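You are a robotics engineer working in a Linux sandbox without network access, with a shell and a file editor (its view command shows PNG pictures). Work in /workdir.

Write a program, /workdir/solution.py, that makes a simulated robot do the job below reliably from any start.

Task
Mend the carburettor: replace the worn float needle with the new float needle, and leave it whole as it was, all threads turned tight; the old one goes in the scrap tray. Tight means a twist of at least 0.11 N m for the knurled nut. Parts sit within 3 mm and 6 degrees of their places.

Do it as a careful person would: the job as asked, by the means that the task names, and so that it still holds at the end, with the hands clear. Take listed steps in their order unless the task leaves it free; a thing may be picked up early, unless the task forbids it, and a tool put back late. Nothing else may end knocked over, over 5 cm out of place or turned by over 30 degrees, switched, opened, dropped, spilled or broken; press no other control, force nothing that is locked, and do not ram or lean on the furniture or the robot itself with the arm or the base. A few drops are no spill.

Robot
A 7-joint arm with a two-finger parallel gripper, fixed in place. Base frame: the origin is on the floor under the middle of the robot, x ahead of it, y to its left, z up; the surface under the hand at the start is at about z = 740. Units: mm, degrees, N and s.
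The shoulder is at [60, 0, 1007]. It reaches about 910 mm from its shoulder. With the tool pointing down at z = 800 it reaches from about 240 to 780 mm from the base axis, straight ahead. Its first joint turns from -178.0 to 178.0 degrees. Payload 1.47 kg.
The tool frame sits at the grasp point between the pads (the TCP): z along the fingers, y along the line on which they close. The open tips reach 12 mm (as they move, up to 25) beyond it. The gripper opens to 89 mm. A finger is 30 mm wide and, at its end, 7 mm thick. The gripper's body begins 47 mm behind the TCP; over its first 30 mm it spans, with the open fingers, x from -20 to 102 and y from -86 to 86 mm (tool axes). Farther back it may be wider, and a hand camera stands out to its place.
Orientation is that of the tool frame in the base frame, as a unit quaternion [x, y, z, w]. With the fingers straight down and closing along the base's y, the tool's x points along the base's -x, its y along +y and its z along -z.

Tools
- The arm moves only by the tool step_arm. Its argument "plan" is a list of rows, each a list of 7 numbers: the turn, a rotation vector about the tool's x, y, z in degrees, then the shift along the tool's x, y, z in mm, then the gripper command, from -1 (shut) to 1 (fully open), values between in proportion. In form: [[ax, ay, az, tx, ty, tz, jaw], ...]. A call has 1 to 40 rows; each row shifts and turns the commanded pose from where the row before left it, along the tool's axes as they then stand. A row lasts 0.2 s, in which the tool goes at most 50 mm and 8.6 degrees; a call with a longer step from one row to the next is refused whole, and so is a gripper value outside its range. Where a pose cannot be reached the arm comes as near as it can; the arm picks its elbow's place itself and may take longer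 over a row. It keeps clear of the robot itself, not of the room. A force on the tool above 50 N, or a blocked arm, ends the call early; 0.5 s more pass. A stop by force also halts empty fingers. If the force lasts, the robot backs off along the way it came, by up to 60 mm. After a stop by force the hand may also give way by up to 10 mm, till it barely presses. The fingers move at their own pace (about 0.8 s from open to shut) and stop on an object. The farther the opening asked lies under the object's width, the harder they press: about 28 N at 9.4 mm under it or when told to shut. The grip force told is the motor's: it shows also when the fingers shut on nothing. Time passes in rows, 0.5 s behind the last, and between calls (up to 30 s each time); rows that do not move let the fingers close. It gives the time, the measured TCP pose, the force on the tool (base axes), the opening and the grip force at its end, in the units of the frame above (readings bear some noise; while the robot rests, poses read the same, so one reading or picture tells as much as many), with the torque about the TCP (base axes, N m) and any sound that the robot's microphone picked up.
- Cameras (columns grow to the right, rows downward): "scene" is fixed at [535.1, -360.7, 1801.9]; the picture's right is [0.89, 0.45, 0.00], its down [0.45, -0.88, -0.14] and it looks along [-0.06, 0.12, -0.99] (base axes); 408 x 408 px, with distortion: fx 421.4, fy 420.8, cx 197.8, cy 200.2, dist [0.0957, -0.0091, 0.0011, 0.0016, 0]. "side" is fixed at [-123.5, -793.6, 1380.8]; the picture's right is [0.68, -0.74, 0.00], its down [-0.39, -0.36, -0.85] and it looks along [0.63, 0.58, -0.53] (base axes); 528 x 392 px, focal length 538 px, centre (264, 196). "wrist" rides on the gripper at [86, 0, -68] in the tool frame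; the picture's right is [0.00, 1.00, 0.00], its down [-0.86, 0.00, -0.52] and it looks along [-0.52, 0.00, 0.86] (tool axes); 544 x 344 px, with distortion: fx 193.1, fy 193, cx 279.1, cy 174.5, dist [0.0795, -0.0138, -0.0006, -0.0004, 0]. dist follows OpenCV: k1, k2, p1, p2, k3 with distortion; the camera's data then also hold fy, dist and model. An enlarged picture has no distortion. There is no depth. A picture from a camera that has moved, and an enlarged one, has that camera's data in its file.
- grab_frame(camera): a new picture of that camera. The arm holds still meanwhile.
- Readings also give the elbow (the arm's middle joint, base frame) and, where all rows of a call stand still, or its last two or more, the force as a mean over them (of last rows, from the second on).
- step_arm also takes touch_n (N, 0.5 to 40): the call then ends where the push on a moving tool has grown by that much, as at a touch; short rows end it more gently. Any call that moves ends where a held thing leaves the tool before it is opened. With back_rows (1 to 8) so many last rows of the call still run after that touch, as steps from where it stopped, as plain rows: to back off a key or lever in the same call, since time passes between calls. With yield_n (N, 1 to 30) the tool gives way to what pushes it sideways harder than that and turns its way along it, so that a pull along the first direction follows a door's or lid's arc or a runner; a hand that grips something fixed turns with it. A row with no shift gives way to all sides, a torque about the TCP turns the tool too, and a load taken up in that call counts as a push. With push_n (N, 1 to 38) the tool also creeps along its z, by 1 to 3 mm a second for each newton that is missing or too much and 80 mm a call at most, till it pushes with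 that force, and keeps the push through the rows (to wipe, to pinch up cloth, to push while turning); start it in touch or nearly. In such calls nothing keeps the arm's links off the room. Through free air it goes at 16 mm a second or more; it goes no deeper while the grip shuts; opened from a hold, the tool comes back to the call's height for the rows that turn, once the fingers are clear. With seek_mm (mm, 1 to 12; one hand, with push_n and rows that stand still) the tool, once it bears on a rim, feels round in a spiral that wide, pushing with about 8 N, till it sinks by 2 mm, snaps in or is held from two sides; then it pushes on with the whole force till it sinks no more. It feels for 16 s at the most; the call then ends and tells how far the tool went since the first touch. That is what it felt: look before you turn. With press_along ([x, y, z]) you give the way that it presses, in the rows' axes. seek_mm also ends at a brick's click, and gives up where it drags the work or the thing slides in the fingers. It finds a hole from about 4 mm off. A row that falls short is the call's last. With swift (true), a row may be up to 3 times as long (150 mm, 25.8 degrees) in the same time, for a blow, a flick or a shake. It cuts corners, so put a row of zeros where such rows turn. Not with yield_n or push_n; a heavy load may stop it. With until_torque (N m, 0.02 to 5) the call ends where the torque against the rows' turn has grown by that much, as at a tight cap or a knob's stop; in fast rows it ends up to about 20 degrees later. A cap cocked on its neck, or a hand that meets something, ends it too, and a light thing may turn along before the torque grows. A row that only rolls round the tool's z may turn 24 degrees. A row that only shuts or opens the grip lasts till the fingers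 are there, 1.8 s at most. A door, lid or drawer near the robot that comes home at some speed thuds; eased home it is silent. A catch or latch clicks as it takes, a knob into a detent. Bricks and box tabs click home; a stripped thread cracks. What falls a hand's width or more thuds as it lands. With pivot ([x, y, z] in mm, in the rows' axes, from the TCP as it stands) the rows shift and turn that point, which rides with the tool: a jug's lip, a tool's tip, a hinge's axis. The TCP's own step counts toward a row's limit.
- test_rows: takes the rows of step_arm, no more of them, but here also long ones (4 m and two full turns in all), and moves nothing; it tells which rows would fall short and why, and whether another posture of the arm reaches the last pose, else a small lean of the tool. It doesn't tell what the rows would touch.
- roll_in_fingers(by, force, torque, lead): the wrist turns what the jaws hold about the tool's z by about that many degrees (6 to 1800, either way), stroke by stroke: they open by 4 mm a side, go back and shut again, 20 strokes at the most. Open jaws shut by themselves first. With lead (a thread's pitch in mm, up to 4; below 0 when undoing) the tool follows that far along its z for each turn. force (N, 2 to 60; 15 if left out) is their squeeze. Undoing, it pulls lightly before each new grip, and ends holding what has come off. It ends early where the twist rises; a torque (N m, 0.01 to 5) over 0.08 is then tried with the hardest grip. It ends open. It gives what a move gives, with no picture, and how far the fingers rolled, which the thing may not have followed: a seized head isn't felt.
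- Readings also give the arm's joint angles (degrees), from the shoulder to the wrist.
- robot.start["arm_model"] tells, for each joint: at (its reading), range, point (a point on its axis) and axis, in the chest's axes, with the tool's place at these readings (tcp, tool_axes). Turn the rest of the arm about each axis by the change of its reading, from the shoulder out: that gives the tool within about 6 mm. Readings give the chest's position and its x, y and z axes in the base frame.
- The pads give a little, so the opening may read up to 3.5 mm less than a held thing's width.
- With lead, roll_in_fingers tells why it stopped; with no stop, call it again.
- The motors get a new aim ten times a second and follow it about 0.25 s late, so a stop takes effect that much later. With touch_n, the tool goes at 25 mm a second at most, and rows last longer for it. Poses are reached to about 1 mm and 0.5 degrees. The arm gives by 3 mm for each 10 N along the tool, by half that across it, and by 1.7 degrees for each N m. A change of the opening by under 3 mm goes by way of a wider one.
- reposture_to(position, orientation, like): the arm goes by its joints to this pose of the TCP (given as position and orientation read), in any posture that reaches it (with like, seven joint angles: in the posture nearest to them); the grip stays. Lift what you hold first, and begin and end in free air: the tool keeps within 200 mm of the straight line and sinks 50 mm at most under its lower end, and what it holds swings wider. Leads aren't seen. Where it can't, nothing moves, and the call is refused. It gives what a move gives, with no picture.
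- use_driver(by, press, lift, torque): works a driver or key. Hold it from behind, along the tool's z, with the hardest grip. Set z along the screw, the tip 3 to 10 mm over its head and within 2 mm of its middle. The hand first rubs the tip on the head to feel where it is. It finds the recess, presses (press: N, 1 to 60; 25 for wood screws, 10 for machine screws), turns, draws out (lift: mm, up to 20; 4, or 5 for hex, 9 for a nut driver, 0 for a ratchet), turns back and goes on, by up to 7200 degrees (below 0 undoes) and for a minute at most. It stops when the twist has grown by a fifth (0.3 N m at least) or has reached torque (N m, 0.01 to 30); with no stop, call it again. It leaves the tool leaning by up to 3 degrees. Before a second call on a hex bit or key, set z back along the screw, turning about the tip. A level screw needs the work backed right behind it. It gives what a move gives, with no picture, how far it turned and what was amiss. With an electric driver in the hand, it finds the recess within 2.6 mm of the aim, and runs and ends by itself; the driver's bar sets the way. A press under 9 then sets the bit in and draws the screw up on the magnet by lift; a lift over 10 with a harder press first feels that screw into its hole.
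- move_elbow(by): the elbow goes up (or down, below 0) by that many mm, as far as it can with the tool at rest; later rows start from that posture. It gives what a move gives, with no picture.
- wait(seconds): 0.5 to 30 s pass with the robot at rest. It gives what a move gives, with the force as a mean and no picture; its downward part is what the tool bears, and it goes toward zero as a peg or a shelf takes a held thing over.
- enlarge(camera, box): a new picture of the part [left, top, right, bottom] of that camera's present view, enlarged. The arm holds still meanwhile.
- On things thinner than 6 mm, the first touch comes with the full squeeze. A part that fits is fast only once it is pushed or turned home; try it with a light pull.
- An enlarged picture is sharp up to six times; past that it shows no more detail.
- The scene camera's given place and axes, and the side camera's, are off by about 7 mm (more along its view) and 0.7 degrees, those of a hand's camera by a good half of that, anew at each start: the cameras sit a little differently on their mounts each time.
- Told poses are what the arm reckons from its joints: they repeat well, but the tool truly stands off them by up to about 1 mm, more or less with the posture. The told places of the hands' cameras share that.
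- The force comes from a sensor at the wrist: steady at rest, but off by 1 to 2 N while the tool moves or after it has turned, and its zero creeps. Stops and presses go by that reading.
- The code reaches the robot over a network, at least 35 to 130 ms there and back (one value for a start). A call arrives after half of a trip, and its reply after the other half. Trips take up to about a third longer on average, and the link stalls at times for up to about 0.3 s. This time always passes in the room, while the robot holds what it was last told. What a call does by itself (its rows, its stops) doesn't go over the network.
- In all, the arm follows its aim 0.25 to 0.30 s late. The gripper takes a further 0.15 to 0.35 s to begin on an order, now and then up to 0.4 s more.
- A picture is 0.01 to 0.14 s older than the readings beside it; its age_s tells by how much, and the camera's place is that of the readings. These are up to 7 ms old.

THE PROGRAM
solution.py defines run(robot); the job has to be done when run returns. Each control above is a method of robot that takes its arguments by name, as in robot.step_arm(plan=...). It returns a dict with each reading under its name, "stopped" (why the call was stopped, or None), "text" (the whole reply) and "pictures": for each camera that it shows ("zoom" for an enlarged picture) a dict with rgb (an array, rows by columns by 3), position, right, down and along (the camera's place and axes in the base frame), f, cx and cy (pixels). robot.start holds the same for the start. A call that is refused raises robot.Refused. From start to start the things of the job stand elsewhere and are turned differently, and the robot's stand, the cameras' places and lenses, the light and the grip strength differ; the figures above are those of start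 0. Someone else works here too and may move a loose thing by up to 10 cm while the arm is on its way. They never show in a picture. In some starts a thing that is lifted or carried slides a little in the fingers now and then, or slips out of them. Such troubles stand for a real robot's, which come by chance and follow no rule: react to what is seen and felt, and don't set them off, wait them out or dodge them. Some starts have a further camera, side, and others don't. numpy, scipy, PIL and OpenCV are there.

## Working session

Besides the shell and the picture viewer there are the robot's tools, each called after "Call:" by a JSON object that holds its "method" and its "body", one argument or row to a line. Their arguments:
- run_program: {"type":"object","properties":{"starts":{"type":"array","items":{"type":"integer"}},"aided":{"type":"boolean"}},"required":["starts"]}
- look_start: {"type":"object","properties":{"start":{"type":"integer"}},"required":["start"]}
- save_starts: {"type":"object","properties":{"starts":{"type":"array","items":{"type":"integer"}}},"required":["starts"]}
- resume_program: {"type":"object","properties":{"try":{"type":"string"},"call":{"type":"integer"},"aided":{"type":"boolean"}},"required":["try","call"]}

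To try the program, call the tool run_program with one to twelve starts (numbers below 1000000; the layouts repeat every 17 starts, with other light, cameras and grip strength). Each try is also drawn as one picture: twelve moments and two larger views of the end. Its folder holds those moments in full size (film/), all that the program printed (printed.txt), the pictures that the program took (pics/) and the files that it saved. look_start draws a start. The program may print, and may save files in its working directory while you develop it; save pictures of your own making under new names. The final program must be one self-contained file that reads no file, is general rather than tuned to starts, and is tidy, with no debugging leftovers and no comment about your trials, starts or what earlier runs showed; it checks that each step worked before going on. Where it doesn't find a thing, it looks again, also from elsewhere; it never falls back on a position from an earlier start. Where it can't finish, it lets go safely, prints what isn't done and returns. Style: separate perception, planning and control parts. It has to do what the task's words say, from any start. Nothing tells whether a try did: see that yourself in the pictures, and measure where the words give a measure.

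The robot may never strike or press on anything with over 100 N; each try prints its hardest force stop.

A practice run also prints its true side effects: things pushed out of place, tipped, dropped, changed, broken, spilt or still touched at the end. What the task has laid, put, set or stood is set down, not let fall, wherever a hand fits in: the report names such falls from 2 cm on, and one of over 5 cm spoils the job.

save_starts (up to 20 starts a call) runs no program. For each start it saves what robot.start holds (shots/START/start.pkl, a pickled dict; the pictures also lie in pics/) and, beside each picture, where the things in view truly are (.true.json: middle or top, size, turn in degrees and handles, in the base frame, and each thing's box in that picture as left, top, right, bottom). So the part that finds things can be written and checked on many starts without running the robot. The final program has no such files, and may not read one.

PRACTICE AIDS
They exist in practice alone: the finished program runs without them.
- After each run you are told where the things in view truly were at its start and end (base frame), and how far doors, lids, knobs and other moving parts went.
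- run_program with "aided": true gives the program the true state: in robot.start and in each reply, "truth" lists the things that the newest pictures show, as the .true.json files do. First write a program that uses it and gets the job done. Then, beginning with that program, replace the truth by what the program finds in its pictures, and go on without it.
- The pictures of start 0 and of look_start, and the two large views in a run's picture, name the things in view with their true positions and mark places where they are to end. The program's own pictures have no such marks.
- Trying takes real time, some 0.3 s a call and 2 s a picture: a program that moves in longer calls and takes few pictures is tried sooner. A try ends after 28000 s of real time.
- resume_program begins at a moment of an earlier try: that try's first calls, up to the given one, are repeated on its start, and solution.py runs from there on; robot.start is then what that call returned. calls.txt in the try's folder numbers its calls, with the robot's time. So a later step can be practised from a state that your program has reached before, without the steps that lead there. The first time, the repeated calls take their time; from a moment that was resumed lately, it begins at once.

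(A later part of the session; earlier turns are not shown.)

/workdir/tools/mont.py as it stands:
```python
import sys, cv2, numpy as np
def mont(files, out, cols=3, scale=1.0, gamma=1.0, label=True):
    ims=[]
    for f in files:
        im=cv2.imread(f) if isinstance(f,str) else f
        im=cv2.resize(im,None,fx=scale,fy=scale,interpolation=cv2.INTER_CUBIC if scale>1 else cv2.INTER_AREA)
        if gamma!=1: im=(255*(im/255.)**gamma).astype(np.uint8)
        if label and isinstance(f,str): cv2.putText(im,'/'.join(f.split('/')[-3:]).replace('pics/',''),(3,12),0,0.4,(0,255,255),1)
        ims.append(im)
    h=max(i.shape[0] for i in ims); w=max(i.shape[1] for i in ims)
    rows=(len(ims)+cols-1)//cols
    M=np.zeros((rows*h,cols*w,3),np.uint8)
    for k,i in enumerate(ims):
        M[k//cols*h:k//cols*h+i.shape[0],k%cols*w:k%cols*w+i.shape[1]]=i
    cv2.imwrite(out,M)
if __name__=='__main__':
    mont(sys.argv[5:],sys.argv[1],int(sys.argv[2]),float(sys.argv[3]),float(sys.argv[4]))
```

```bash
cd /workdir && cat tools/hook.py tools/hook2.py | head -150; cat runs/032_start139/log.txt | tail -60; ls runs/032_start139 | head -30
```

```text
# ---------------- dev hook
import pickle as _pk, time as _time, sys as _sys, traceback as _tb
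np.set_printoptions(precision=1,suppress=True,linewidth=200)
TRUTH={}; TAG=[None]; _N=[0]; JOB=[None]; VERB=[1]
class _Spy:
    def __init__(s,r): s._r=r; s.start=r.start; s.Refused=r.Refused; s.n=0; s.jm=0; s._t(r.start); s.last=r.start; s.log=open('log.txt','w')
    def _t(s,r):
        for t in r.get('truth',[]): TRUTH[t['name']]=dict(t,at=s.n)
    def __getattr__(s,name):
        f=getattr(s._r,name)
        def call(**kw):
            r=f(**kw); s.n+=1; s._t(r)
            fr=_sys._getframe(1); st=[]
            while fr and len(st)<4: st.append(fr.f_code.co_name); fr=fr.f_back
            if 'position' in r:
                s.last=r; s.jm=np.maximum(s.jm,np.abs(r['joint angles'])[[2,6]]); R=Rotation.from_quat(r['orientation']).as_matrix()
                s.log.write('%d t%.0f %s %s n%d %s p%s a%s F%s T%s op%.1f g%.0f j%s %s\n'%(s.n,r['time_s'],name,'<'.join(st),len(kw.get('plan',[])),{k:v for k,v in kw.items() if k not in('plan','position','orientation','like')},np.array(r['position']),np.array(hand_angles(rigid(R))),np.array(r['wrist_force']),np.round(r['wrist_torque'],2).tolist(),r['opening'],r['gripper_force'],np.array(r['joint angles'])[[2,6]],(r.get('stopped') or '').replace('the force on the tool changed by as much as was asked; the commanded pose now lies on the row\'s line, as far along as the tool got','TOUCH'))); s.log.flush()
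            if r.get('stopped') and 'as was asked' not in str(r['stopped']) and 'torque' not in str(r['stopped']): say('%s STOPPED: %s'%(name,r['stopped']))
            if 'sound' in r.get('text','').lower() or r.get('sound'): say('SOUND',r.get('sound') or r['text'][-200:])
            return r
        return call
_SAID=[]
def say(*a):
    m='[%d t%.0f] '%(SPY[0].n,SPY[0].last.get('time_s',0))+' '.join(map(str,a)); open('said.txt','a').write(m+'\n')
    if any(k in m for k in('END','Traceback','File ','SOUND','STOPPED')): print(m[:700])
    SPY[0].log.write('   # '+' '.join(map(str,a))+'\n')
def _save(v,cam):
    d=dict(v.__dict__); d['truth']={k:t for k,t in TRUTH.items()}; d['cam']=cam; d['call']=SPY[0].n
    if JOB[0]: d['poses']={k.name:p for k,p in JOB[0].room.poses.items()}; d['floor']=JOB[0].room.floor
    fr=_sys._getframe(2); tag=fr.f_code.co_name
    while tag in('look','look_twice','<listcomp>','<genexpr>'): fr=fr.f_back; tag=fr.f_code.co_name
    th=fr.f_locals.get('thing'); tag+='_'+th.name.replace(' ','') if th else ''
    name='d%03d_%s'%(_N[0],TAG[0] or tag); _N[0]+=1
    _pk.dump(d,open(name+'.pkl','wb')); v.name=name
    return v
SPY=[None]
_p,_c=Eyes.picture,Eyes.close_up
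Eyes.picture=lambda s,camera='wrist':_save(_p(s,camera),camera)
Eyes.close_up=lambda s,point,radius,camera='wrist':_save(_c(s,point,radius,camera),camera)
def spy(robot):
    SPY[0]=_Spy(robot); return SPY[0]
def true_pose(name):
    t=TRUTH[name]; return upright((*t['centre'][:2],t['foot_top_z'][0]),t['yaw'])
_TN={'nut':'knurled nut','chamber':'float chamber','float':'twin float','new needle':'new float needle','worn needle':'worn float needle','scrap tray':'scrap tray','needle block':'needle block','leaflet':'carburettor leaflet'}
def rel(p):
    r=JOB[0].room; C=r.poses.get(CARB,np.eye(4)); q=inverse(C)@p
    return '%s y%.0f up%.2f'%(q[:3,3],yaw_of(q),q[2,2])
def terr(thing,pose):
    t=TRUTH.get(_TN.get(thing.name))
    if not t or pose is None or t['at']<SPY[0].n-1 or 'centre' not in t: return ''
    return 'err %s'%(carry(pose,thing.middle)-t['centre'])
def _wrap(owner,name,post):
    f=getattr(owner,name) if not isinstance(owner,dict) else owner[name]
    def g(*a,**k):
        t0=_time.process_time()
        try: r=f(*a,**k)
        except Trouble as e:
            if not getattr(e,'said',0): say('RAISE in',name,repr(e)); e.said=1
            raise
        m=post(r,*a,**k)
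        if m: say(name,m)
        return r
    if isinstance(owner,dict): owner[name]=g
    else: setattr(owner,name,g)
_G=globals(); _last=[None]
def _fo(r,*a,**k): _last[0]=r
_wrap(_G,'fit_outline',_fo)
_wrap(Eyes,'calibrate',lambda r,s:'%.2f %s'%(_last[0].support,place_of(s.mount)))
_wrap(Scout,'feel_floor',lambda r,s:'%.2f'%s.room.floor)
_wrap(Scout,'measure_carburettor',lambda r,s:'%.2f %s z%.1f'%(_last[0].support,terr(CHAMBER,s.room.poses[CHAMBER]),s.room.poses[CARB][2,3]))
_wrap(Scout,'spot',lambda r,s,t,c:t.name+' '+' | '.join('%.2f %s'%(m.score,rel(m.pose)) for m in r))
_rc=recognise
def recognise(v,t,*a,**k):
    fits=sorted(_rc(v,t,*a,**k),key=lambda f:-f.support); r=likeliest(fits); tr=TRUTH.get(_TN.get(t.name),{})
    say('recognise %s %.2f %s %s true tilt %s next %s %s'%(t.name,r.support,rel(r.pose) if fits else '',terr(t,r.pose),tr.get('tilt'),'%.2f/%.0f'%(fits[1].support,fits[1].pose[2,2]) if len(fits)>1 else '-',v[0].name[:4])); return fits
_wrap(_G,'confirm',lambda r,v,t,*a,**k:'%s %.2f %s %s %s'%(t.name,_last[0].support,rel(_last[0].pose),terr(t,_last[0].pose),v[0].name[:4]))
_wrap(_G,'askew',lambda r,v,t,*a,**k:'%s %.2f %s %s %s'%(t.name,r.support,rel(r.pose),terr(t,r.pose),v[0].name[:4]))
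_wrap(Pilot,'try_travel',lambda r,*a,**k:None if r else 'NO WAY')
def _ha(p): q=inverse(JOB[0].room.poses[CARB])@p; return 'yaw %.0f tilt %.0f'%hand_angles(q)
_wrap(Handler,'take',lambda r,s,t,src,g:'%s %s op %.1f'%(t.name,_ha(src@g.frame),s.arm.opening))
_wrap(_G,'slide_in_hand',lambda r,v,t,p:'%s %.2f shift %s %s %s'%(t.name,_last[0].support,r,terr(t,_last[0].pose),v.name[:4]))
_wrap(Handler,'lower',lambda r,s,goal:'%s %s %s short %.1f'%(s.thing.name,rel(goal),_ha(goal@s.grip.frame),r))
_wrap(_G,'tip_astray',lambda r,v,p:'%.2f %s %s'%(r,terr(NEW_NEEDLE,p),v.name[:4]))
_wrap(Handler,'shove',lambda r,s,t,m:'SHOVE %s %s'%(_ha(m.start),m.way))
_wrap(Handler,'recover',lambda r,s:'done')
_wrap(Scout,'note_loose_furniture',lambda r,s:' '.join('%s %s'%(t.name,rel(s.room.poses[t])[:-7]) for t in r))
for _n in ('undo','do_up','start_thread'): _wrap(Wrench,_n,lambda r,s:'done range %.0f'%(s.high-s.low))
_wrap(Pilot,'travel',lambda *a:None)
_run=run
def run(robot):
    robot=spy(robot); _i=Job.__init__
    def init(s,r): _i(s,r); JOB[0]=s
    Job.__init__=init
    t0=_time.process_time()
    try: _run(robot)
    except Exception: say(_tb.format_exc()[-900:])
    say('END cpu %.0f j3max %.0f j7max %.0f'%(_time.process_time()-t0,*SPY[0].jm))
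_st=Arm.settle
def _settle(s):
    e=inverse(s.aim)@s.pose; SPY[0].log.write('   # aim error %s %s\n'%(place_of(s.pose)-place_of(s.aim),Rotation.from_matrix(e[:3,:3]).as_rotvec(degrees=True))); _st(s)
Arm.settle=_settle
   # aim error [-0.2  0.   0.3] [ 0.1 -0.1  0.1]
   # slide_in_hand chamber 0.49 shift [  2.6   0.  -13.3]  d080
304 t596 step_arm follow<_follow<go<hover n2 {} p[356.1 253.3 804.1] a[-59.9  70. ] F[-4.2  3.3 13.8] T[-0.1, 0.05, -0.05] op70.0 g28 j[ -2.7 156.7] 
305 t597 step_arm follow<_follow<feel<lower n9 {'touch_n': 3.0} p[356.4 252.9 804.1] a[-59.9  70.1] F[-0.2 -0.5  0.2] T[-0.01, -0.02, 0.02] op70.0 g28 j[ -2.7 156.8] stopped in row 2: TOUCH
   # lower chamber [-165.   -75.    -0.5] y75 up1.00 yaw -15 tilt 70 short 35.2
   # RAISE in recover Mishap('something is in the way of the chamber')
306 t598 step_arm follow<_follow<go<recover n5 {} p[356.  253.2 849.3] a[-59.9  70. ] F[ 0.  -0.3 -0.6] T[0.04, 0.01, 0.0] op70.0 g27 j[ -2.7 153.4] 
307 t600 step_arm follow<_follow<go<try_travel n5 {} p[356.6 253.1 803.2] a[-60.2  70.8] F[-2.3 -0.6 12.7] T[-0.33, -0.02, -0.07] op70.0 g28 j[ -2.8 156.9] 
   # aim error [0.1 3.4 4.3] [-0.1  0.8  0.3]
   # slide_in_hand chamber 0.51 shift [-0.6 -0.   0.2]  d081
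309 t601 step_arm follow<_follow<go<hover n1 {} p[356.2 254.2 802.1] a[-59.7  70. ] F[-4.2  2.8 22.5] T[-0.28, -0.08, -0.09] op70.0 g28 j[ -2.6 156.9] 
310 t602 step_arm follow<_follow<feel<lower n9 {'touch_n': 3.0} p[356.2 254.  800.3] a[-59.8  69.8] F[-0.1 -0.1 -1. ] T[0.0, -0.01, 0.03] op70.0 g28 j[ -2.7 156.9] stopped in row 3: TOUCH
   # lower chamber [-165.   -75.    -0.5] y75 up1.00 yaw -15 tilt 70 short 31.4
   # RAISE in recover Mishap('something is in the way of the chamber')
311 t604 step_arm follow<_follow<go<recover n5 {} p[356.  252.9 845.3] a[-59.8  69.8] F[ 0.  -0.1 -1.1] T[-0.02, -0.01, -0.01] op70.0 g27 j[ -2.7 153.7] 
312 t606 step_arm follow<_follow<go<try_travel n5 {} p[356.2 254.2 798.9] a[-59.7  69.8] F[ 0.2 -0.1 -1.1] T[-0.01, 0.01, -0.01] op70.0 g28 j[ -2.7 157.1] 
   # aim error [-0.3  4.5 -0. ] [ 0.4 -0.2  0.1]
   # slide_in_hand chamber 0.49 shift [ 7.5 -0.  -2.8]  d082
314 t606 step_arm follow<_follow<go<hover n1 {} p[356.6 253.4 797.2] a[-60.2  70.5] F[-1.3  3.9 14.6] T[-0.27, 0.05, -0.01] op70.0 g29 j[ -2.8 157.1] 
315 t608 step_arm follow<_follow<feel<lower n9 {'touch_n': 3.0} p[356.8 253.  797. ] a[-60.2  70.5] F[-0.2  0.3 -0.1] T[0.03, 0.0, -0.01] op70.0 g28 j[ -2.9 157.2] stopped in row 2: TOUCH
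   # lower chamber [-165.   -75.    -0.5] y75 up1.00 yaw -15 tilt 70 short 36.0
   # RAISE in recover Mishap('something is in the way of the chamber')
316 t609 step_arm follow<_follow<go<recover n5 {} p[356.6 253.7 842.6] a[-60.2  70.5] F[-0.1  0.5 -0.9] T[-0.03, 0.0, -0.02] op70.0 g28 j[ -2.8 153.9] 
317 t614 step_arm follow<_follow<go<try_travel n20 {} p[353.7 255.7 793.4] a[-90.2 -19.4] F[-1.5  1.   1.7] T[-0.31, -0.21, -0.07] op70.0 g28 j[-14.6  85.3] 
   # aim error [0.2 3.8 0.1] [0.3 0.6 0.1]
   # slide_in_hand chamber 0.43 shift [ 0.5 -0.  -0.3]  d083
319 t615 step_arm follow<_follow<go<hover n1 {} p[353.9 252.3 793.9] a[-90.2 -20.1] F[-1.5  1.1  1.6] T[-0.32, -0.21, -0.08] op70.0 g28 j[-14.8  82.8] 
320 t616 step_arm follow<_follow<feel<lower n9 {'touch_n': 3.0} p[354.3 252.4 791.9] a[-90.2 -20.1] F[ 0.  -0.5  0.3] T[0.04, -0.03, -0.03] op70.0 g28 j[-14.7  82.2] stopped in row 3: TOUCH
   # lower chamber [-177.4  -62.6   28.5] y45 up0.00 yaw -45 tilt -20 short 28.6
   # RAISE in recover Mishap('something is in the way of the chamber')
321 t618 step_arm follow<_follow<go<recover n5 {} p[352.7 251.  837.2] a[-90.1 -20.1] F[ 0.   0.  -0.7] T[-0.02, 0.0, -0.01] op70.0 g28 j[-14.1  97.2] 
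322 t620 step_arm follow<_follow<go<try_travel n5 {} p[353.1 251.9 793.8] a[-90.  -20.1] F[-0.1  0.1 -0.8] T[-0.02, -0.02, 0.0] op70.0 g28 j[-14.4  83. ] 
   # aim error [-0.4 -0.   0.5] [ 0.1 -0.1 -0. ]
   # slide_in_hand chamber 0.42 shift [ 2.4  0.  -1.1]  d084
324 t620 step_arm follow<_follow<go<hover n1 {} p[353.6 254.4 793.7] a[-90.  -20.1] F[ 0.3 -0.2 -0.7] T[0.0, 0.05, 0.01] op70.0 g28 j[-14.2  83.1] 
325 t622 step_arm follow<_follow<feel<lower n9 {'touch_n': 3.0} p[353.8 254.4 793.5] a[-89.9 -20.2] F[-0.2  0.2  0.1] T[-0.03, -0.06, -0.03] op70.0 g28 j[-14.2  82.9] stopped in row 2: TOUCH
   # lower chamber [-177.4  -62.6   28.5] y45 up0.00 yaw -45 tilt -20 short 30.4
   # RAISE in recover Mishap('something is in the way of the chamber')
326 t623 step_arm follow<_follow<go<recover n5 {} p[353.3 253.4 838.7] a[-90.  -20.1] F[-0.3  0.4 -0.8] T[-0.07, -0.03, -0.02] op70.0 g28 j[-13.7  97.4] 
327 t625 step_arm follow<_follow<go<try_travel n5 {} p[353.8 254.4 793.4] a[-90.  -20.1] F[ 0.1  0.2 -0.5] T[-0.05, 0.01, 0.01] op70.0 g28 j[-13.8  83.1] 
   # aim error [ 0.3 -0.1  0.3] [ 0.2 -0.1 -0. ]
   # slide_in_hand chamber 0.43 shift [-0.1 -0.   0.1]  d085
329 t626 step_arm follow<_follow<feel<lower n9 {'touch_n': 3.0} p[354.2 254.5 793.3] a[-89.9 -20.2] F[-0.2  0.   0.6] T[-0.02, -0.07, -0.01] op70.0 g28 j[-13.7  82.9] stopped in row 2: TOUCH
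   # lower chamber [-177.4  -62.6   28.5] y45 up0.00 yaw -45 tilt -20 short 30.2
   # RAISE in recover Mishap('something is in the way of the chamber')
330 t628 step_arm follow<_follow<go<recover n5 {} p[353.1 253.7 838.8] a[-90.  -20.1] F[-0.2  0.1 -1. ] T[-0.02, -0.02, -0.01] op70.0 g28 j[-13.3  97.4] 
331 t630 step_arm follow<_follow<go<try_travel n5 {} p[353.8 254.  793.5] a[-90.  -20.1] F[ 0.1  0.1 -0.9] T[-0.04, 0.02, 0.0] op70.0 g28 j[-13.4  83.1] 
   # aim error [ 0.3 -0.5  0.4] [ 0.1 -0.1 -0. ]
   # slide_in_hand chamber 0.43 shift [-0.2 -0.   0.1]  d086
333 t631 step_arm follow<_follow<feel<lower n9 {'touch_n': 3.0} p[354.1 254.2 793.4] a[-89.9 -20.2] F[-0.1  0.   0.3] T[0.0, -0.06, -0.01] op70.0 g28 j[-13.3  82.8] stopped in row 2: TOUCH
   # lower chamber [-177.4  -62.6   28.5] y45 up0.00 yaw -45 tilt -20 short 30.3
   # RAISE in recover Mishap('something is in the way of the chamber')
334 t632 step_arm follow<_follow<go<recover n5 {} p[353.2 254.  838.4] a[-90.  -20.1] F[ 0.1  0.1 -0.9] T[-0.01, -0.01, 0.0] op70.0 g28 j[-12.8  97.2] 
335 t634 step_arm follow<_follow<go<try_travel n5 {} p[354.  254.7 793.4] a[-90.  -20.2] F[ 0.   0.  -0.3] T[-0.03, -0.02, -0.02] op70.0 g28 j[-12.9  83. ] 
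   # aim error [0.5 0.2 0.3] [ 0.2 -0.2 -0. ]
   # slide_in_hand chamber 0.43 shift [-0.2  0.   0.1]  d087
337 t635 step_arm follow<_follow<feel<lower n9 {'touch_n': 3.0} p[354.2 254.9 793.3] a[-89.9 -20.2] F[ 0.  -0.3  0.6] T[0.02, -0.03, 0.0] op70.0 g28 j[-12.8  82.8] stopped in row 2: TOUCH
   # lower chamber [-177.4  -62.6   28.5] y45 up0.00 yaw -45 tilt -20 short 30.2
   # RAISE in recover Mishap('something is in the way of the chamber')
   # END cpu 50 j3max 34 j7max 162
calls.txt
d000_note_furniture.pkl
d001_sharpen_carburettor.pkl
d002_calibrate.pkl
d003_calibrate.pkl
d004_calibrate.pkl
d005_note_furniture.pkl
d006_sharpen_carburettor.pkl
d007_note_loose_furniture.pkl
d008_sharpen_scraptray.pkl
d009_sharpen_needleblock.pkl
d010_spot_newneedle.pkl
d011_spot_newneedle.pkl
d012_spot_newneedle.pkl
d013_spot_newneedle.pkl
d014_measure_carburettor.pkl
d015_measure_carburettor.pkl
d016_measure_carburettor.pkl
d017_inspect_newneedle.pkl
d018_inspect_newneedle.pkl
d019_inspect_nut.pkl
d020_inspect_nut.pkl
d021_inspect_nut.pkl
d022_inspect_nut.pkl
d023_note_loose_furniture.pkl
d024_sharpen_scraptray.pkl
d025_sharpen_needleblock.pkl
d026_spot_nut.pkl
d027_spot_nut.pkl
d028_spot_nut.pkl
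```

```bash
cd /workdir && cat runs/032_start139/said.txt | tail -40; cat tools/rooms.py tools/pk.py
```

```text
[264 t509] spot chamber 0.48 [-185.6  -90.8   -0.5] y75 up1.00 | 0.39 [141.1  19.8  34.5] y165 up0.00 | 0.37 [138.8 129.3  34.5] y-15 up0.00
[268 t520] recognise chamber 0.63 [-172.7  -96.2   34.4] y-114 up-1.00  true tilt None next 0.59/1 d072
[273 t537] take chamber yaw 156 tilt -20 op 70.0
[276 t547] slide_in_hand chamber 0.44 shift [ 1.6 -0.   1. ]  d074
[278 t552] lower chamber [-181.9  -70.5   28.5] y75 up0.00 yaw -15 tilt 70 short 1.6
[284 t562] recognise chamber 0.60 [-181.7  -70.5   28.6] y75 up0.00  true tilt None next 0.60/0 d075
[289 t575] take chamber yaw -15 tilt -20 op 70.0
[291 t580] slide_in_hand chamber 0.24 shift [-0.  0. -0.]  d077
[292 t581] lower chamber [-165.   -75.    -0.5] y75 up1.00 yaw -15 tilt 70 short 28.4
[295 t585] slide_in_hand chamber 0.24 shift [-0.  0. -0.]  d078
[296 t586] lower chamber [-165.   -75.    -0.5] y75 up1.00 yaw -15 tilt 70 short 28.3
[296 t586] RAISE in recover Mishap('something is in the way of the chamber')
[299 t590] slide_in_hand chamber 0.25 shift [-0.  0. -0.]  d079
[300 t591] lower chamber [-165.   -75.    -0.5] y75 up1.00 yaw -15 tilt 70 short 28.3
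[300 t591] RAISE in recover Mishap('something is in the way of the chamber')
[303 t594] slide_in_hand chamber 0.49 shift [  2.6   0.  -13.3]  d080
[305 t597] lower chamber [-165.   -75.    -0.5] y75 up1.00 yaw -15 tilt 70 short 35.2
[305 t597] RAISE in recover Mishap('something is in the way of the chamber')
[308 t600] slide_in_hand chamber 0.51 shift [-0.6 -0.   0.2]  d081
[310 t602] lower chamber [-165.   -75.    -0.5] y75 up1.00 yaw -15 tilt 70 short 31.4
[310 t602] RAISE in recover Mishap('something is in the way of the chamber')
[313 t606] slide_in_hand chamber 0.49 shift [ 7.5 -0.  -2.8]  d082
[315 t608] lower chamber [-165.   -75.    -0.5] y75 up1.00 yaw -15 tilt 70 short 36.0
[315 t608] RAISE in recover Mishap('something is in the way of the chamber')
[318 t614] slide_in_hand chamber 0.43 shift [ 0.5 -0.  -0.3]  d083
[320 t616] lower chamber [-177.4  -62.6   28.5] y45 up0.00 yaw -45 tilt -20 short 28.6
[320 t616] RAISE in recover Mishap('something is in the way of the chamber')
[323 t620] slide_in_hand chamber 0.42 shift [ 2.4  0.  -1.1]  d084
[325 t622] lower chamber [-177.4  -62.6   28.5] y45 up0.00 yaw -45 tilt -20 short 30.4
[325 t622] RAISE in recover Mishap('something is in the way of the chamber')
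[328 t625] slide_in_hand chamber 0.43 shift [-0.1 -0.   0.1]  d085
[329 t626] lower chamber [-177.4  -62.6   28.5] y45 up0.00 yaw -45 tilt -20 short 30.2
[329 t626] RAISE in recover Mishap('something is in the way of the chamber')
[332 t630] slide_in_hand chamber 0.43 shift [-0.2 -0.   0.1]  d086
[333 t631] lower chamber [-177.4  -62.6   28.5] y45 up0.00 yaw -45 tilt -20 short 30.3
[333 t631] RAISE in recover Mishap('something is in the way of the chamber')
[336 t634] slide_in_hand chamber 0.43 shift [-0.2  0.   0.1]  d087
[337 t635] lower chamber [-177.4  -62.6   28.5] y45 up0.00 yaw -45 tilt -20 short 30.2
[337 t635] RAISE in recover Mishap('something is in the way of the chamber')
[337 t635] END cpu 50 j3max 34 j7max 162
from pk import *
import time
ALL={t.name:t for t in (NUT,CHAMBER,FLOAT,NEW_NEEDLE,WORN_NEEDLE,CARB,BLOCK,TRAY,LEAFLET,WALL)}
def room_of(f):
    v=load(f); s=int(f.split('_start')[1].split('/')[0])
    st=pickle.load(open(f'/workdir/shots/{s%17}/start.pkl','rb'))
    r=Room(Kinematics(st)); r.floor=v.floor
    for n,p in v.poses.items():
        if n in ALL: r.put(ALL[n],p,{'wall':4,'leaflet':6,'scrap tray':3,'needle block':3}.get(n,1))
    r.half_width=218; r.bench=v.poses['wall']@shift(y=-218)
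    return r,v
def rel(r,p):
    q=inverse(r.poses[CARB])@p; return '%s y%.0f up%.2f'%(q[:3,3].round(0),yaw_of(q),q[2,2])
import glob,pickle,sys,cv2,numpy as np
sys.path.insert(0,'/workdir/tools')
from mont import mont
exec(''.join(open(f).read() for f in sorted(glob.glob('/workdir/src/*.py'))))
np.set_printoptions(precision=2,suppress=True,linewidth=200)
def load(f):
    d=pickle.load(open(f,'rb')); v=View(dict(right=[1,0,0],down=[0,1,0],along=[0,0,1],position=[0,0,0],rgb=d['rgb'],f=1,cx=0,cy=0)); v.__dict__.update(d); v.name=f; return v
def bgr(v,g=0.8,label=True):
    im=(255*(v.rgb[...,::-1]/255.)**g).astype(np.uint8)
    if label: cv2.putText(im,v.name.replace('/workdir/','').replace('runs/','').replace('.pkl',''),(3,12),0,0.45,(0,255,255),1)
    return im
def tpose(t): return upright((*t['centre'][:2],t['foot_top_z'][0]),t['yaw'])
def draw(v,solids,pose,im=None,col=(0,0,255),k=1):
    if im is None: im=cv2.resize(bgr(v),None,fx=k,fy=k,interpolation=cv2.INTER_CUBIC)
    r=rim_of(v,solids,pose,4)
    for p in r.pixels: cv2.circle(im,tuple(np.rint(((p+.5)*k-.5)*8).astype(int)),int(2*k+2),col,-1,cv2.LINE_AA,3)
    return im
def views(s,tag): return [load(f) for f in sorted(glob.glob(f'/workdir/v/s{s}/d*_{tag}.pkl'))]
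def truth(s): return load(sorted(glob.glob(f'/workdir/v/s{s}/d*.pkl'))[-1]).truth
def carb_of(s):
    c=truth(s)['float chamber']; return upright((*c['centre'][:2],740),c['yaw'])
if __name__=='__main__':
    mont([bgr(load(f)) for f in sys.argv[4:]],sys.argv[1],int(sys.argv[2]),float(sys.argv[3]))
```

```bash
cd /workdir && ls runs/032_start139/d07[2-9]* runs/032_start139/d08[0-4]*; python3 tools/pk.py /tmp/a.png 4 0.7 runs/032_start139/d07[2-9]*.pkl runs/032_start139/d08[0-3]*.pkl; ls runs/032_start139/*.png runs/032_start139/film; sed -n '/^28[4-9] \|^29[0-3] /p' runs/032_start139/log.txt | cut -c1-220
```

```text
runs/032_start139/d072_inspect_chamber.pkl
runs/032_start139/d073_inspect_chamber.pkl
runs/032_start139/d074_check_hold_chamber.pkl
runs/032_start139/d075_inspect_chamber.pkl
runs/032_start139/d076_inspect_chamber.pkl
runs/032_start139/d077_check_hold_chamber.pkl
runs/032_start139/d078_check_hold_chamber.pkl
runs/032_start139/d079_check_hold_chamber.pkl
runs/032_start139/d080_check_hold_chamber.pkl
runs/032_start139/d081_check_hold_chamber.pkl
runs/032_start139/d082_check_hold_chamber.pkl
runs/032_start139/d083_check_hold_chamber.pkl
runs/032_start139/d084_check_hold_chamber.pkl
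runs/032_start139/film.png

runs/032_start139/film:
00_0s.png
01_25s.png
02_66s.png
03_89s.png
04_113s.png
05_144s.png
06_203s.png
07_258s.png
08_324s.png
09_404s.png
10_562s.png
11_635s.png
285 t565 step_arm set_opening<set_opening<reach_for<take n1 {} p[324.6 238.2 856.4] a[30.   0.1] F[-0.5  1.7  1.6] T[-0.29, -0.07, -0.01] op82.1 g0 j[-3.  12.6] 
286 t569 step_arm follow<_follow<go<try_travel n20 {} p[367.7 230.5 802.8] a[-60.1 -19.9] F[-1.   1.1  2.3] T[-0.27, -0.19, -0.02] op82.1 g0 j[-5.9 60.5] 
287 t572 step_arm follow<_follow<feel<land n10 {'touch_n': 3.0} p[362.7 239.6 775. ] a[-60.1 -19.9] F[-0.1  0.1  0.1] T[-0.02, -0.01, 0.0] op82.1 g0 j[-4.  56.9] 
288 t574 step_arm set_opening<squeeze<take<g n1 {} p[362.7 239.4 775. ] a[-60.1 -20. ] F[-0.2 -0.2  0.2] T[-0.02, 0.0, 0.0] op70.0 g28 j[-4.1 56.9] 
289 t575 step_arm follow<_follow<feel<lift n6 {'touch_n': 12.0} p[363.3 239.4 805.4] a[-60.3 -20. ] F[ 0.9 -0.3  0.9] T[0.01, 0.05, 0.02] op70.0 g20 j[-4.9 62. ] 
290 t580 step_arm follow<_follow<go<try_travel n19 {} p[350.8 260.6 806.1] a[-59.9  69.8] F[ 1.3 -1.5 -3.2] T[-0.16, -0.09, -0.03] op70.0 g28 j[ -2.2 156.5] 
292 t581 step_arm follow<_follow<feel<lower n9 {'touch_n': 3.0} p[350.8 260.7 804.3] a[-59.8  69.8] F[0.  0.1 0.2] T[0.0, -0.03, -0.03] op70.0 g28 j[ -2.2 156.7] stopped in row 3: TOUCH
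293 t583 step_arm follow<_follow<go<recover n5 {} p[350.9 260.2 849.5] a[-59.8  69.8] F[ 0.   0.1 -1.1] T[-0.02, -0.01, -0.02] op70.0 g28 j[ -2.2 153.3] 
```

View /tmp/a.png

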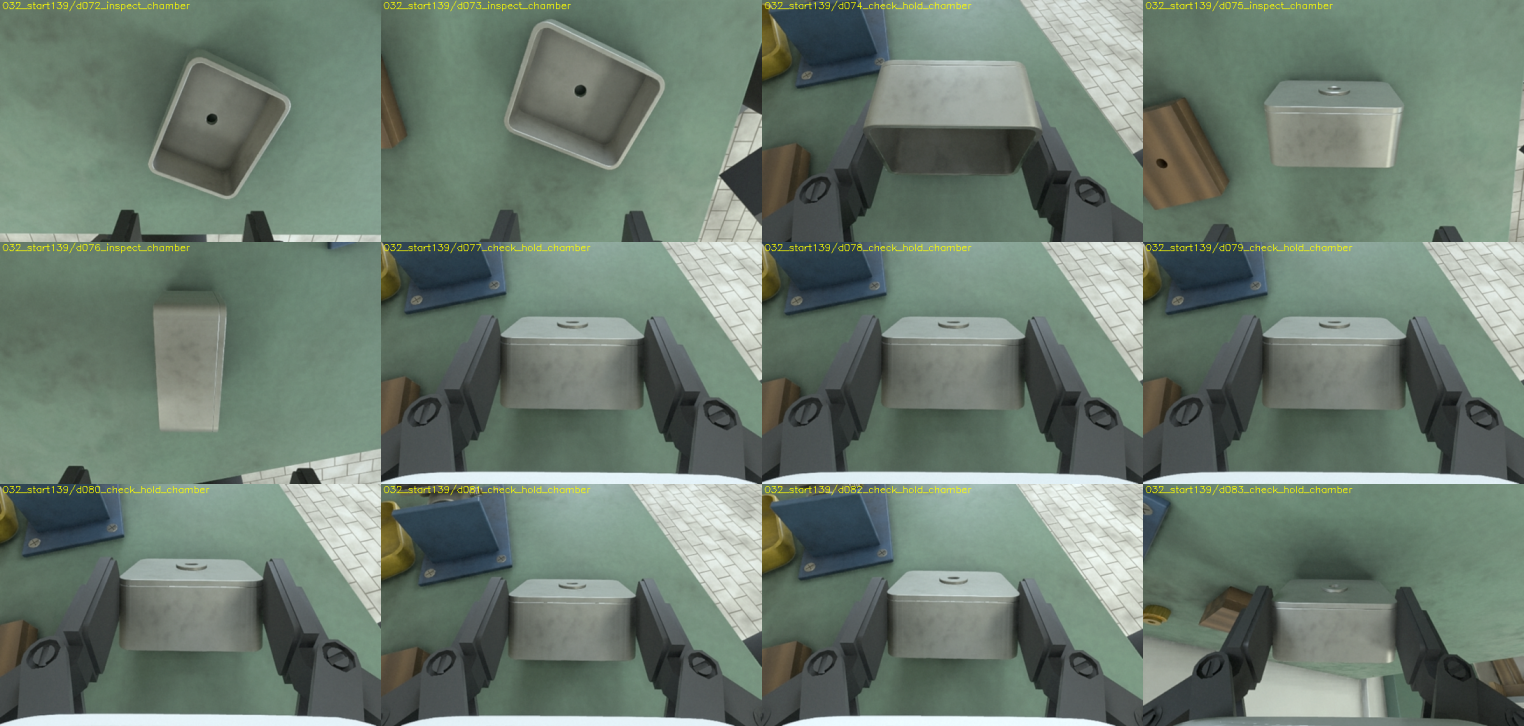

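```bash
cd /workdir && awk -F'[][ ]' '$2>=262 && $2<=335' runs/032_start146/said.txt | cut -c1-200; echo; grep -n "needle" runs/032_start148/said.txt | sed -n '3,40p' | cut -c1-200
```

```text
[262 t513] confirm chamber 0.63 [ 0.6 -0.9 71.4] y-0 up1.00  d067
[267 t526] take chamber yaw 0 tilt 0 op 58.1
[268 t529] DROP chamber from [  0.   0. 151.] near [-272.7   13.6  151. ]
[269 t530] RAISE in try_travel Mishap('the arm stopped: dropped on purpose')
[271 t532] recover done
[275 t539] recognise chamber 0.00   true tilt None next - d069
[278 t544] note_loose_furniture needle block [-169.3   54.3   -0.6] y3
[282 t544] spot chamber 0.67 [-209.2  133.5   -0.6] y150 up1.00 | 0.29 [-258.8 -184.2   28.4] y180 up0.00 | 0.19 [-18.2 215.4  28.4] y-0 up0.00
[286 t554] recognise chamber 0.66 [-211.3  134.1   34. ] y-25 up-1.00  true tilt None next 0.65/1 d077
[290 t562] recognise new needle 0.43 [-238.1  -48.3   -0.6] y-0 up1.00  true tilt None next 0.19/0 d079
[294 t567] note_loose_furniture scrap tray [197.6 -31.5  -0.6] y-0 needle block [-169.6   54.3   -0.6] y3
[298 t567] spot new needle 0.83 [-236.4  -49.5   -0.6] y-0 up1.00 | 0.56 [-72.5 -32.3  -0.6] y-0 up1.00 | 0.54 [-72.3  27.1  -0.6] y-0 up1.00
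[302 t580] recognise new needle 0.45 [-237.8  -48.3   -0.6] y0 up1.00  true tilt None next 0.20/0 d088
[306 t590] recognise new needle 0.00   true tilt None next - d090
[310 t598] recognise new needle 0.00   true tilt None next - d092
[314 t605] confirm new needle 0.63 [16.3 -0.1 69.6] y-0 up1.00  d094
[314 t605] recognise new needle 0.00   true tilt None next - d094
[318 t615] step_arm STOPPED: stopped in row 1: the force on the tool passed its limit at 50 N (the readings are from after the stop); the commanded pose is now the measured one
[318 t615] RAISE in take Mishap('the fingers have not closed on the new needle')
[320 t618] recover done
[324 t624] recognise new needle 0.65 [-237.   -45.5    3.1] y99 up0.00  true tilt None next 0.45/0 d096
[329 t639] recognise chamber 0.65 [-211.9  134.    34.1] y-25 up-1.00  true tilt None next 0.64/1 d098
[334 t655] take chamber yaw -115 tilt -20 op 70.0

6:[34 t61] recognise new needle 0.53 [-73.1 -43.9  -0.3] y136 up1.00  true tilt None next 0.21/1 d017
23:[160 t309] note_loose_furniture scrap tray [181.4 -33.7  -0.4] y180 needle block [-170.4   48.1   -0.4] y180
26:[176 t334] note_loose_furniture scrap tray [199.9 -31.9  -0.4] y179 needle block [-169.2   49.1   -0.4] y180
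27:[184 t347] confirm worn needle 0.81 [16.   0.3 72.6] y-0 up1.00  d045
28:[192 t360] take worn needle yaw 0 tilt 0 op 7.2
29:[193 t362] DROP worn needle from [ 24.1  -0.  138.5] near [ 24.1  -0.  150.5]
32:[202 t373] note_loose_furniture scrap tray [200.1 -32.2  -0.4] y180 needle block [-168.9   48.    -0.4] y180
33:[208 t383] recognise worn needle 0.00   true tilt None next - d050
34:[212 t390] note_loose_furniture scrap tray [196.9 -31.8  -0.4] y179 needle block [-169.6   48.8   -0.4] y180
35:[216 t390] spot worn needle 0.25 [-130.8   68.8   -0.4] y135 up1.00 | 0.15 [-130.9   23.7   -0.4] y135 up1.00 | 0.07 [-130.8   45.5   -0.4] y135 up1.00
36:[220 t402] confirm worn needle 0.70 [16.  -0.8 70.8] y-0 up1.00  d059
37:[223 t408] RAISE in take Mishap('the fingers met something on their way to the worn needle')
39:[231 t418] note_loose_furniture scrap tray [200.4 -32.3  -0.4] y180 needle block [-168.5   48.    -0.4] y180
40:[235 t427] confirm worn needle 0.65 [15.8 -0.5 72.3] y-0 up1.00  d064
41:[238 t434] RAISE in take Mishap('the fingers met something on their way to the worn needle')
43:[246 t443] note_loose_furniture scrap tray [200.3 -32.   -0.4] y180 needle block [-168.6   48.3   -0.4] y180
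44:[250 t452] confirm worn needle 0.66 [16.1 -0.6 70.8] y-0 up1.00  d069
45:[250 t452] recognise worn needle 0.00   true tilt None next - d069
46:[255 t460] note_loose_furniture scrap tray [196.3 -31.5  -0.4] y179 needle block [-169.4   48.6   -0.4] y180
47:[259 t460] spot worn needle 0.20 [-131.3   68.    -0.4] y135 up1.00 | 0.02 [238.   -0.6  -0.4] y135 up1.00 | 0.02 [-224.2   29.6    3.1] y-15 up0.00
48:[263 t472] confirm worn needle 0.66 [16.  -0.4 73.3] y-0 up1.00  d078
49:[263 t472] recognise worn needle 0.00   true tilt None next - d078
50:[267 t478] recognise worn needle 0.00   true tilt None next - d080
51:[272 t488] recognise worn needle 0.00   true tilt None next - d082
52:[276 t498] recognise worn needle 0.00   true tilt None next - d084
53:[280 t505] recognise worn needle 0.00   true tilt None next - d086
54:[284 t512] note_loose_furniture scrap tray [196.  -32.3  -0.4] y179 needle block [-169.3   48.4   -0.4] y180
55:[288 t512] spot worn needle 0.02 [161.9 -16.3   3.1] y105 up0.00 | 0.02 [237.9  -1.4  -0.4] y135 up1.00 | 0.02 [239.3 -57.4  -0.4] y135 up1.00
56:[294 t520] note_loose_furniture scrap tray [199.9 -33.1  -0.4] y180 needle block [-168.3   48.5   -0.4] y180
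57:[298 t520] spot worn needle 0.35 [-125.7   66.6   -0.4] y135 up1.00 | 0.29 [-126.6   22.3   -0.4] y135 up1.00 | 0.14 [-125.8   44.8   -0.4] y135 up1.00
58:[302 t535] recognise worn needle 0.00   true tilt None next - d102
59:[306 t541] note_loose_furniture scrap tray [183.2 -30.3  -0.4] y-180 needle block [-170.3   48.9   -0.4] y180
60:[310 t541] spot worn needle 0.01 [17.  29.3  3.1] y105 up0.00 | 0.01 [ -94.3 -115.     3.1] y15 up0.00 | 0.01 [-218.4   28.9    3.1] y-15 up0.00
61:[316 t550] note_loose_furniture scrap tray [197.2 -31.   -0.4] y179 needle block [-169.8   48.3   -0.4] y180
62:[320 t550] spot worn needle 0.02 [169.8   0.7   3.1] y-135 up0.00 | 0.02 [240.4 -53.2  -0.4] y135 up1.00 | 0.02 [240.4 -31.4  -0.4] y135 up1.00
63:[326 t560] note_loose_furniture scrap tray [196.9 -35.1  -0.4] y180 needle block [-168.3   47.7   -0.4] y180
64:[330 t560] spot worn needle 0.27 [-129.3   16.9   -0.4] y135 up1.00 | 0.23 [-129.9   64.3   -0.4] y135 up1.00 | 0.08 [-173.6   16.2   -0.4] y135 up1.00
```

```bash
cd /workdir && python3 tools/pk.py /tmp/a.png 4 0.7 runs/032_start146/d07[89]*.pkl runs/032_start146/d08[089]*.pkl runs/032_start146/d09[67]*.pkl runs/032_start148/d05[9]*.pkl runs/032_start148/d06[045]*.pkl runs/032_start148/d045*.pkl; sed -n '/^31[4-9] /p' runs/032_start146/log.txt | cut -c1-200;  sed -n '/^22[1-3] /p' runs/032_start148/log.txt | cut -c1-200; sed -n '/^19[0-2] /p' runs/032_start148/log.txt | cut -c1-200
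```

```text
315 t607 step_arm set_opening<set_opening<reach_for<take n1 {} p[216.9 479.6 907.7] a[120.3  -0.2] F[ 0.   0.2 -0.1] T[0.04, -0.01, 0.02] op20.5 g0 j[  4.4 -47.6] 
316 t611 step_arm follow<_follow<go<try_travel n19 {} p[-56.8 462.3 806.2] a[120.7  -0.3] F[0.  0.2 0. ] T[0.02, 0.0, 0.02] op20.5 g0 j[ 17.8 -10.6] 
317 t614 step_arm follow<_follow<feel<land n10 {'touch_n': 3.0} p[-56.8 462.1 776.6] a[120.7  -0.3] F[0.  0.  0.1] T[0.01, -0.01, 0.0] op20.5 g0 j[16.9 -8.9] 
318 t615 step_arm set_opening<squeeze<take<g n1 {} p[-56.9 462.9 777.2] a[120.7   0. ] F[-0.3 -0.5  0. ] T[0.04, -0.05, 0.0] op0.0 g21 j[16.8 -8.7] stopped in row 1: the force on the tool passed its l
319 t616 step_arm set_opening<release<recover<g n1 {} p[-57.  463.  777.1] a[120.7   0. ] F[-0.1 -0.1  0. ] T[0.01, -0.02, 0.0] op19.6 g0 j[16.8 -8.7] 
221 t403 step_arm set_opening<set_opening<reach_for<take n1 {} p[ 172.5 -474.6  908.3] a[-135.1    0.1] F[0.1 0.1 0. ] T[-0.01, 0.03, 0.0] op19.9 g0 j[-18.7  56.3] 
222 t405 step_arm follow<_follow<go<try_travel n8 {} p[ 137.9 -505.3  879.1] a[-135.1    0.1] F[-0.2  0.4 -0.3] T[-0.06, -0.02, 0.0] op19.9 g0 j[-16.3  50.3] 
223 t408 step_arm follow<_follow<feel<land n9 {'touch_n': 3.0} p[ 138.1 -505.2  855.2] a[-135.1    0.1] F[-0.3  0.4  0.6] T[-0.01, 0.01, 0.0] op19.9 g1 j[-16.2  49.6] stopped in row 9: TOUCH
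190 t357 step_arm follow<_follow<feel<land n8 {'touch_n': 2.0} p[ 138.1 -504.7  849.4] a[-135.    -0.2] F[0.1 0.1 0.5] T[0.04, 0.03, -0.01] op19.9 g0 j[-31.3  44.6] stopped in row 6: TOUCH
191 t358 step_arm set_opening<squeeze<take<g n1 {} p[ 138.1 -504.7  849.4] a[-135.    -0.2] F[0.3 0.1 0.3] T[-0.01, 0.04, -0.01] op7.2 g27 j[-31.3  44.6] 
192 t360 step_arm follow<_follow<feel<lift n6 {'touch_n': 12.0} p[ 138.4 -504.4  879.3] a[-135.    -0.2] F[ 0.1 -0.1 -0.4] T[0.01, 0.02, 0.0] op7.2 g28 j[-32.4  46.2] 
```

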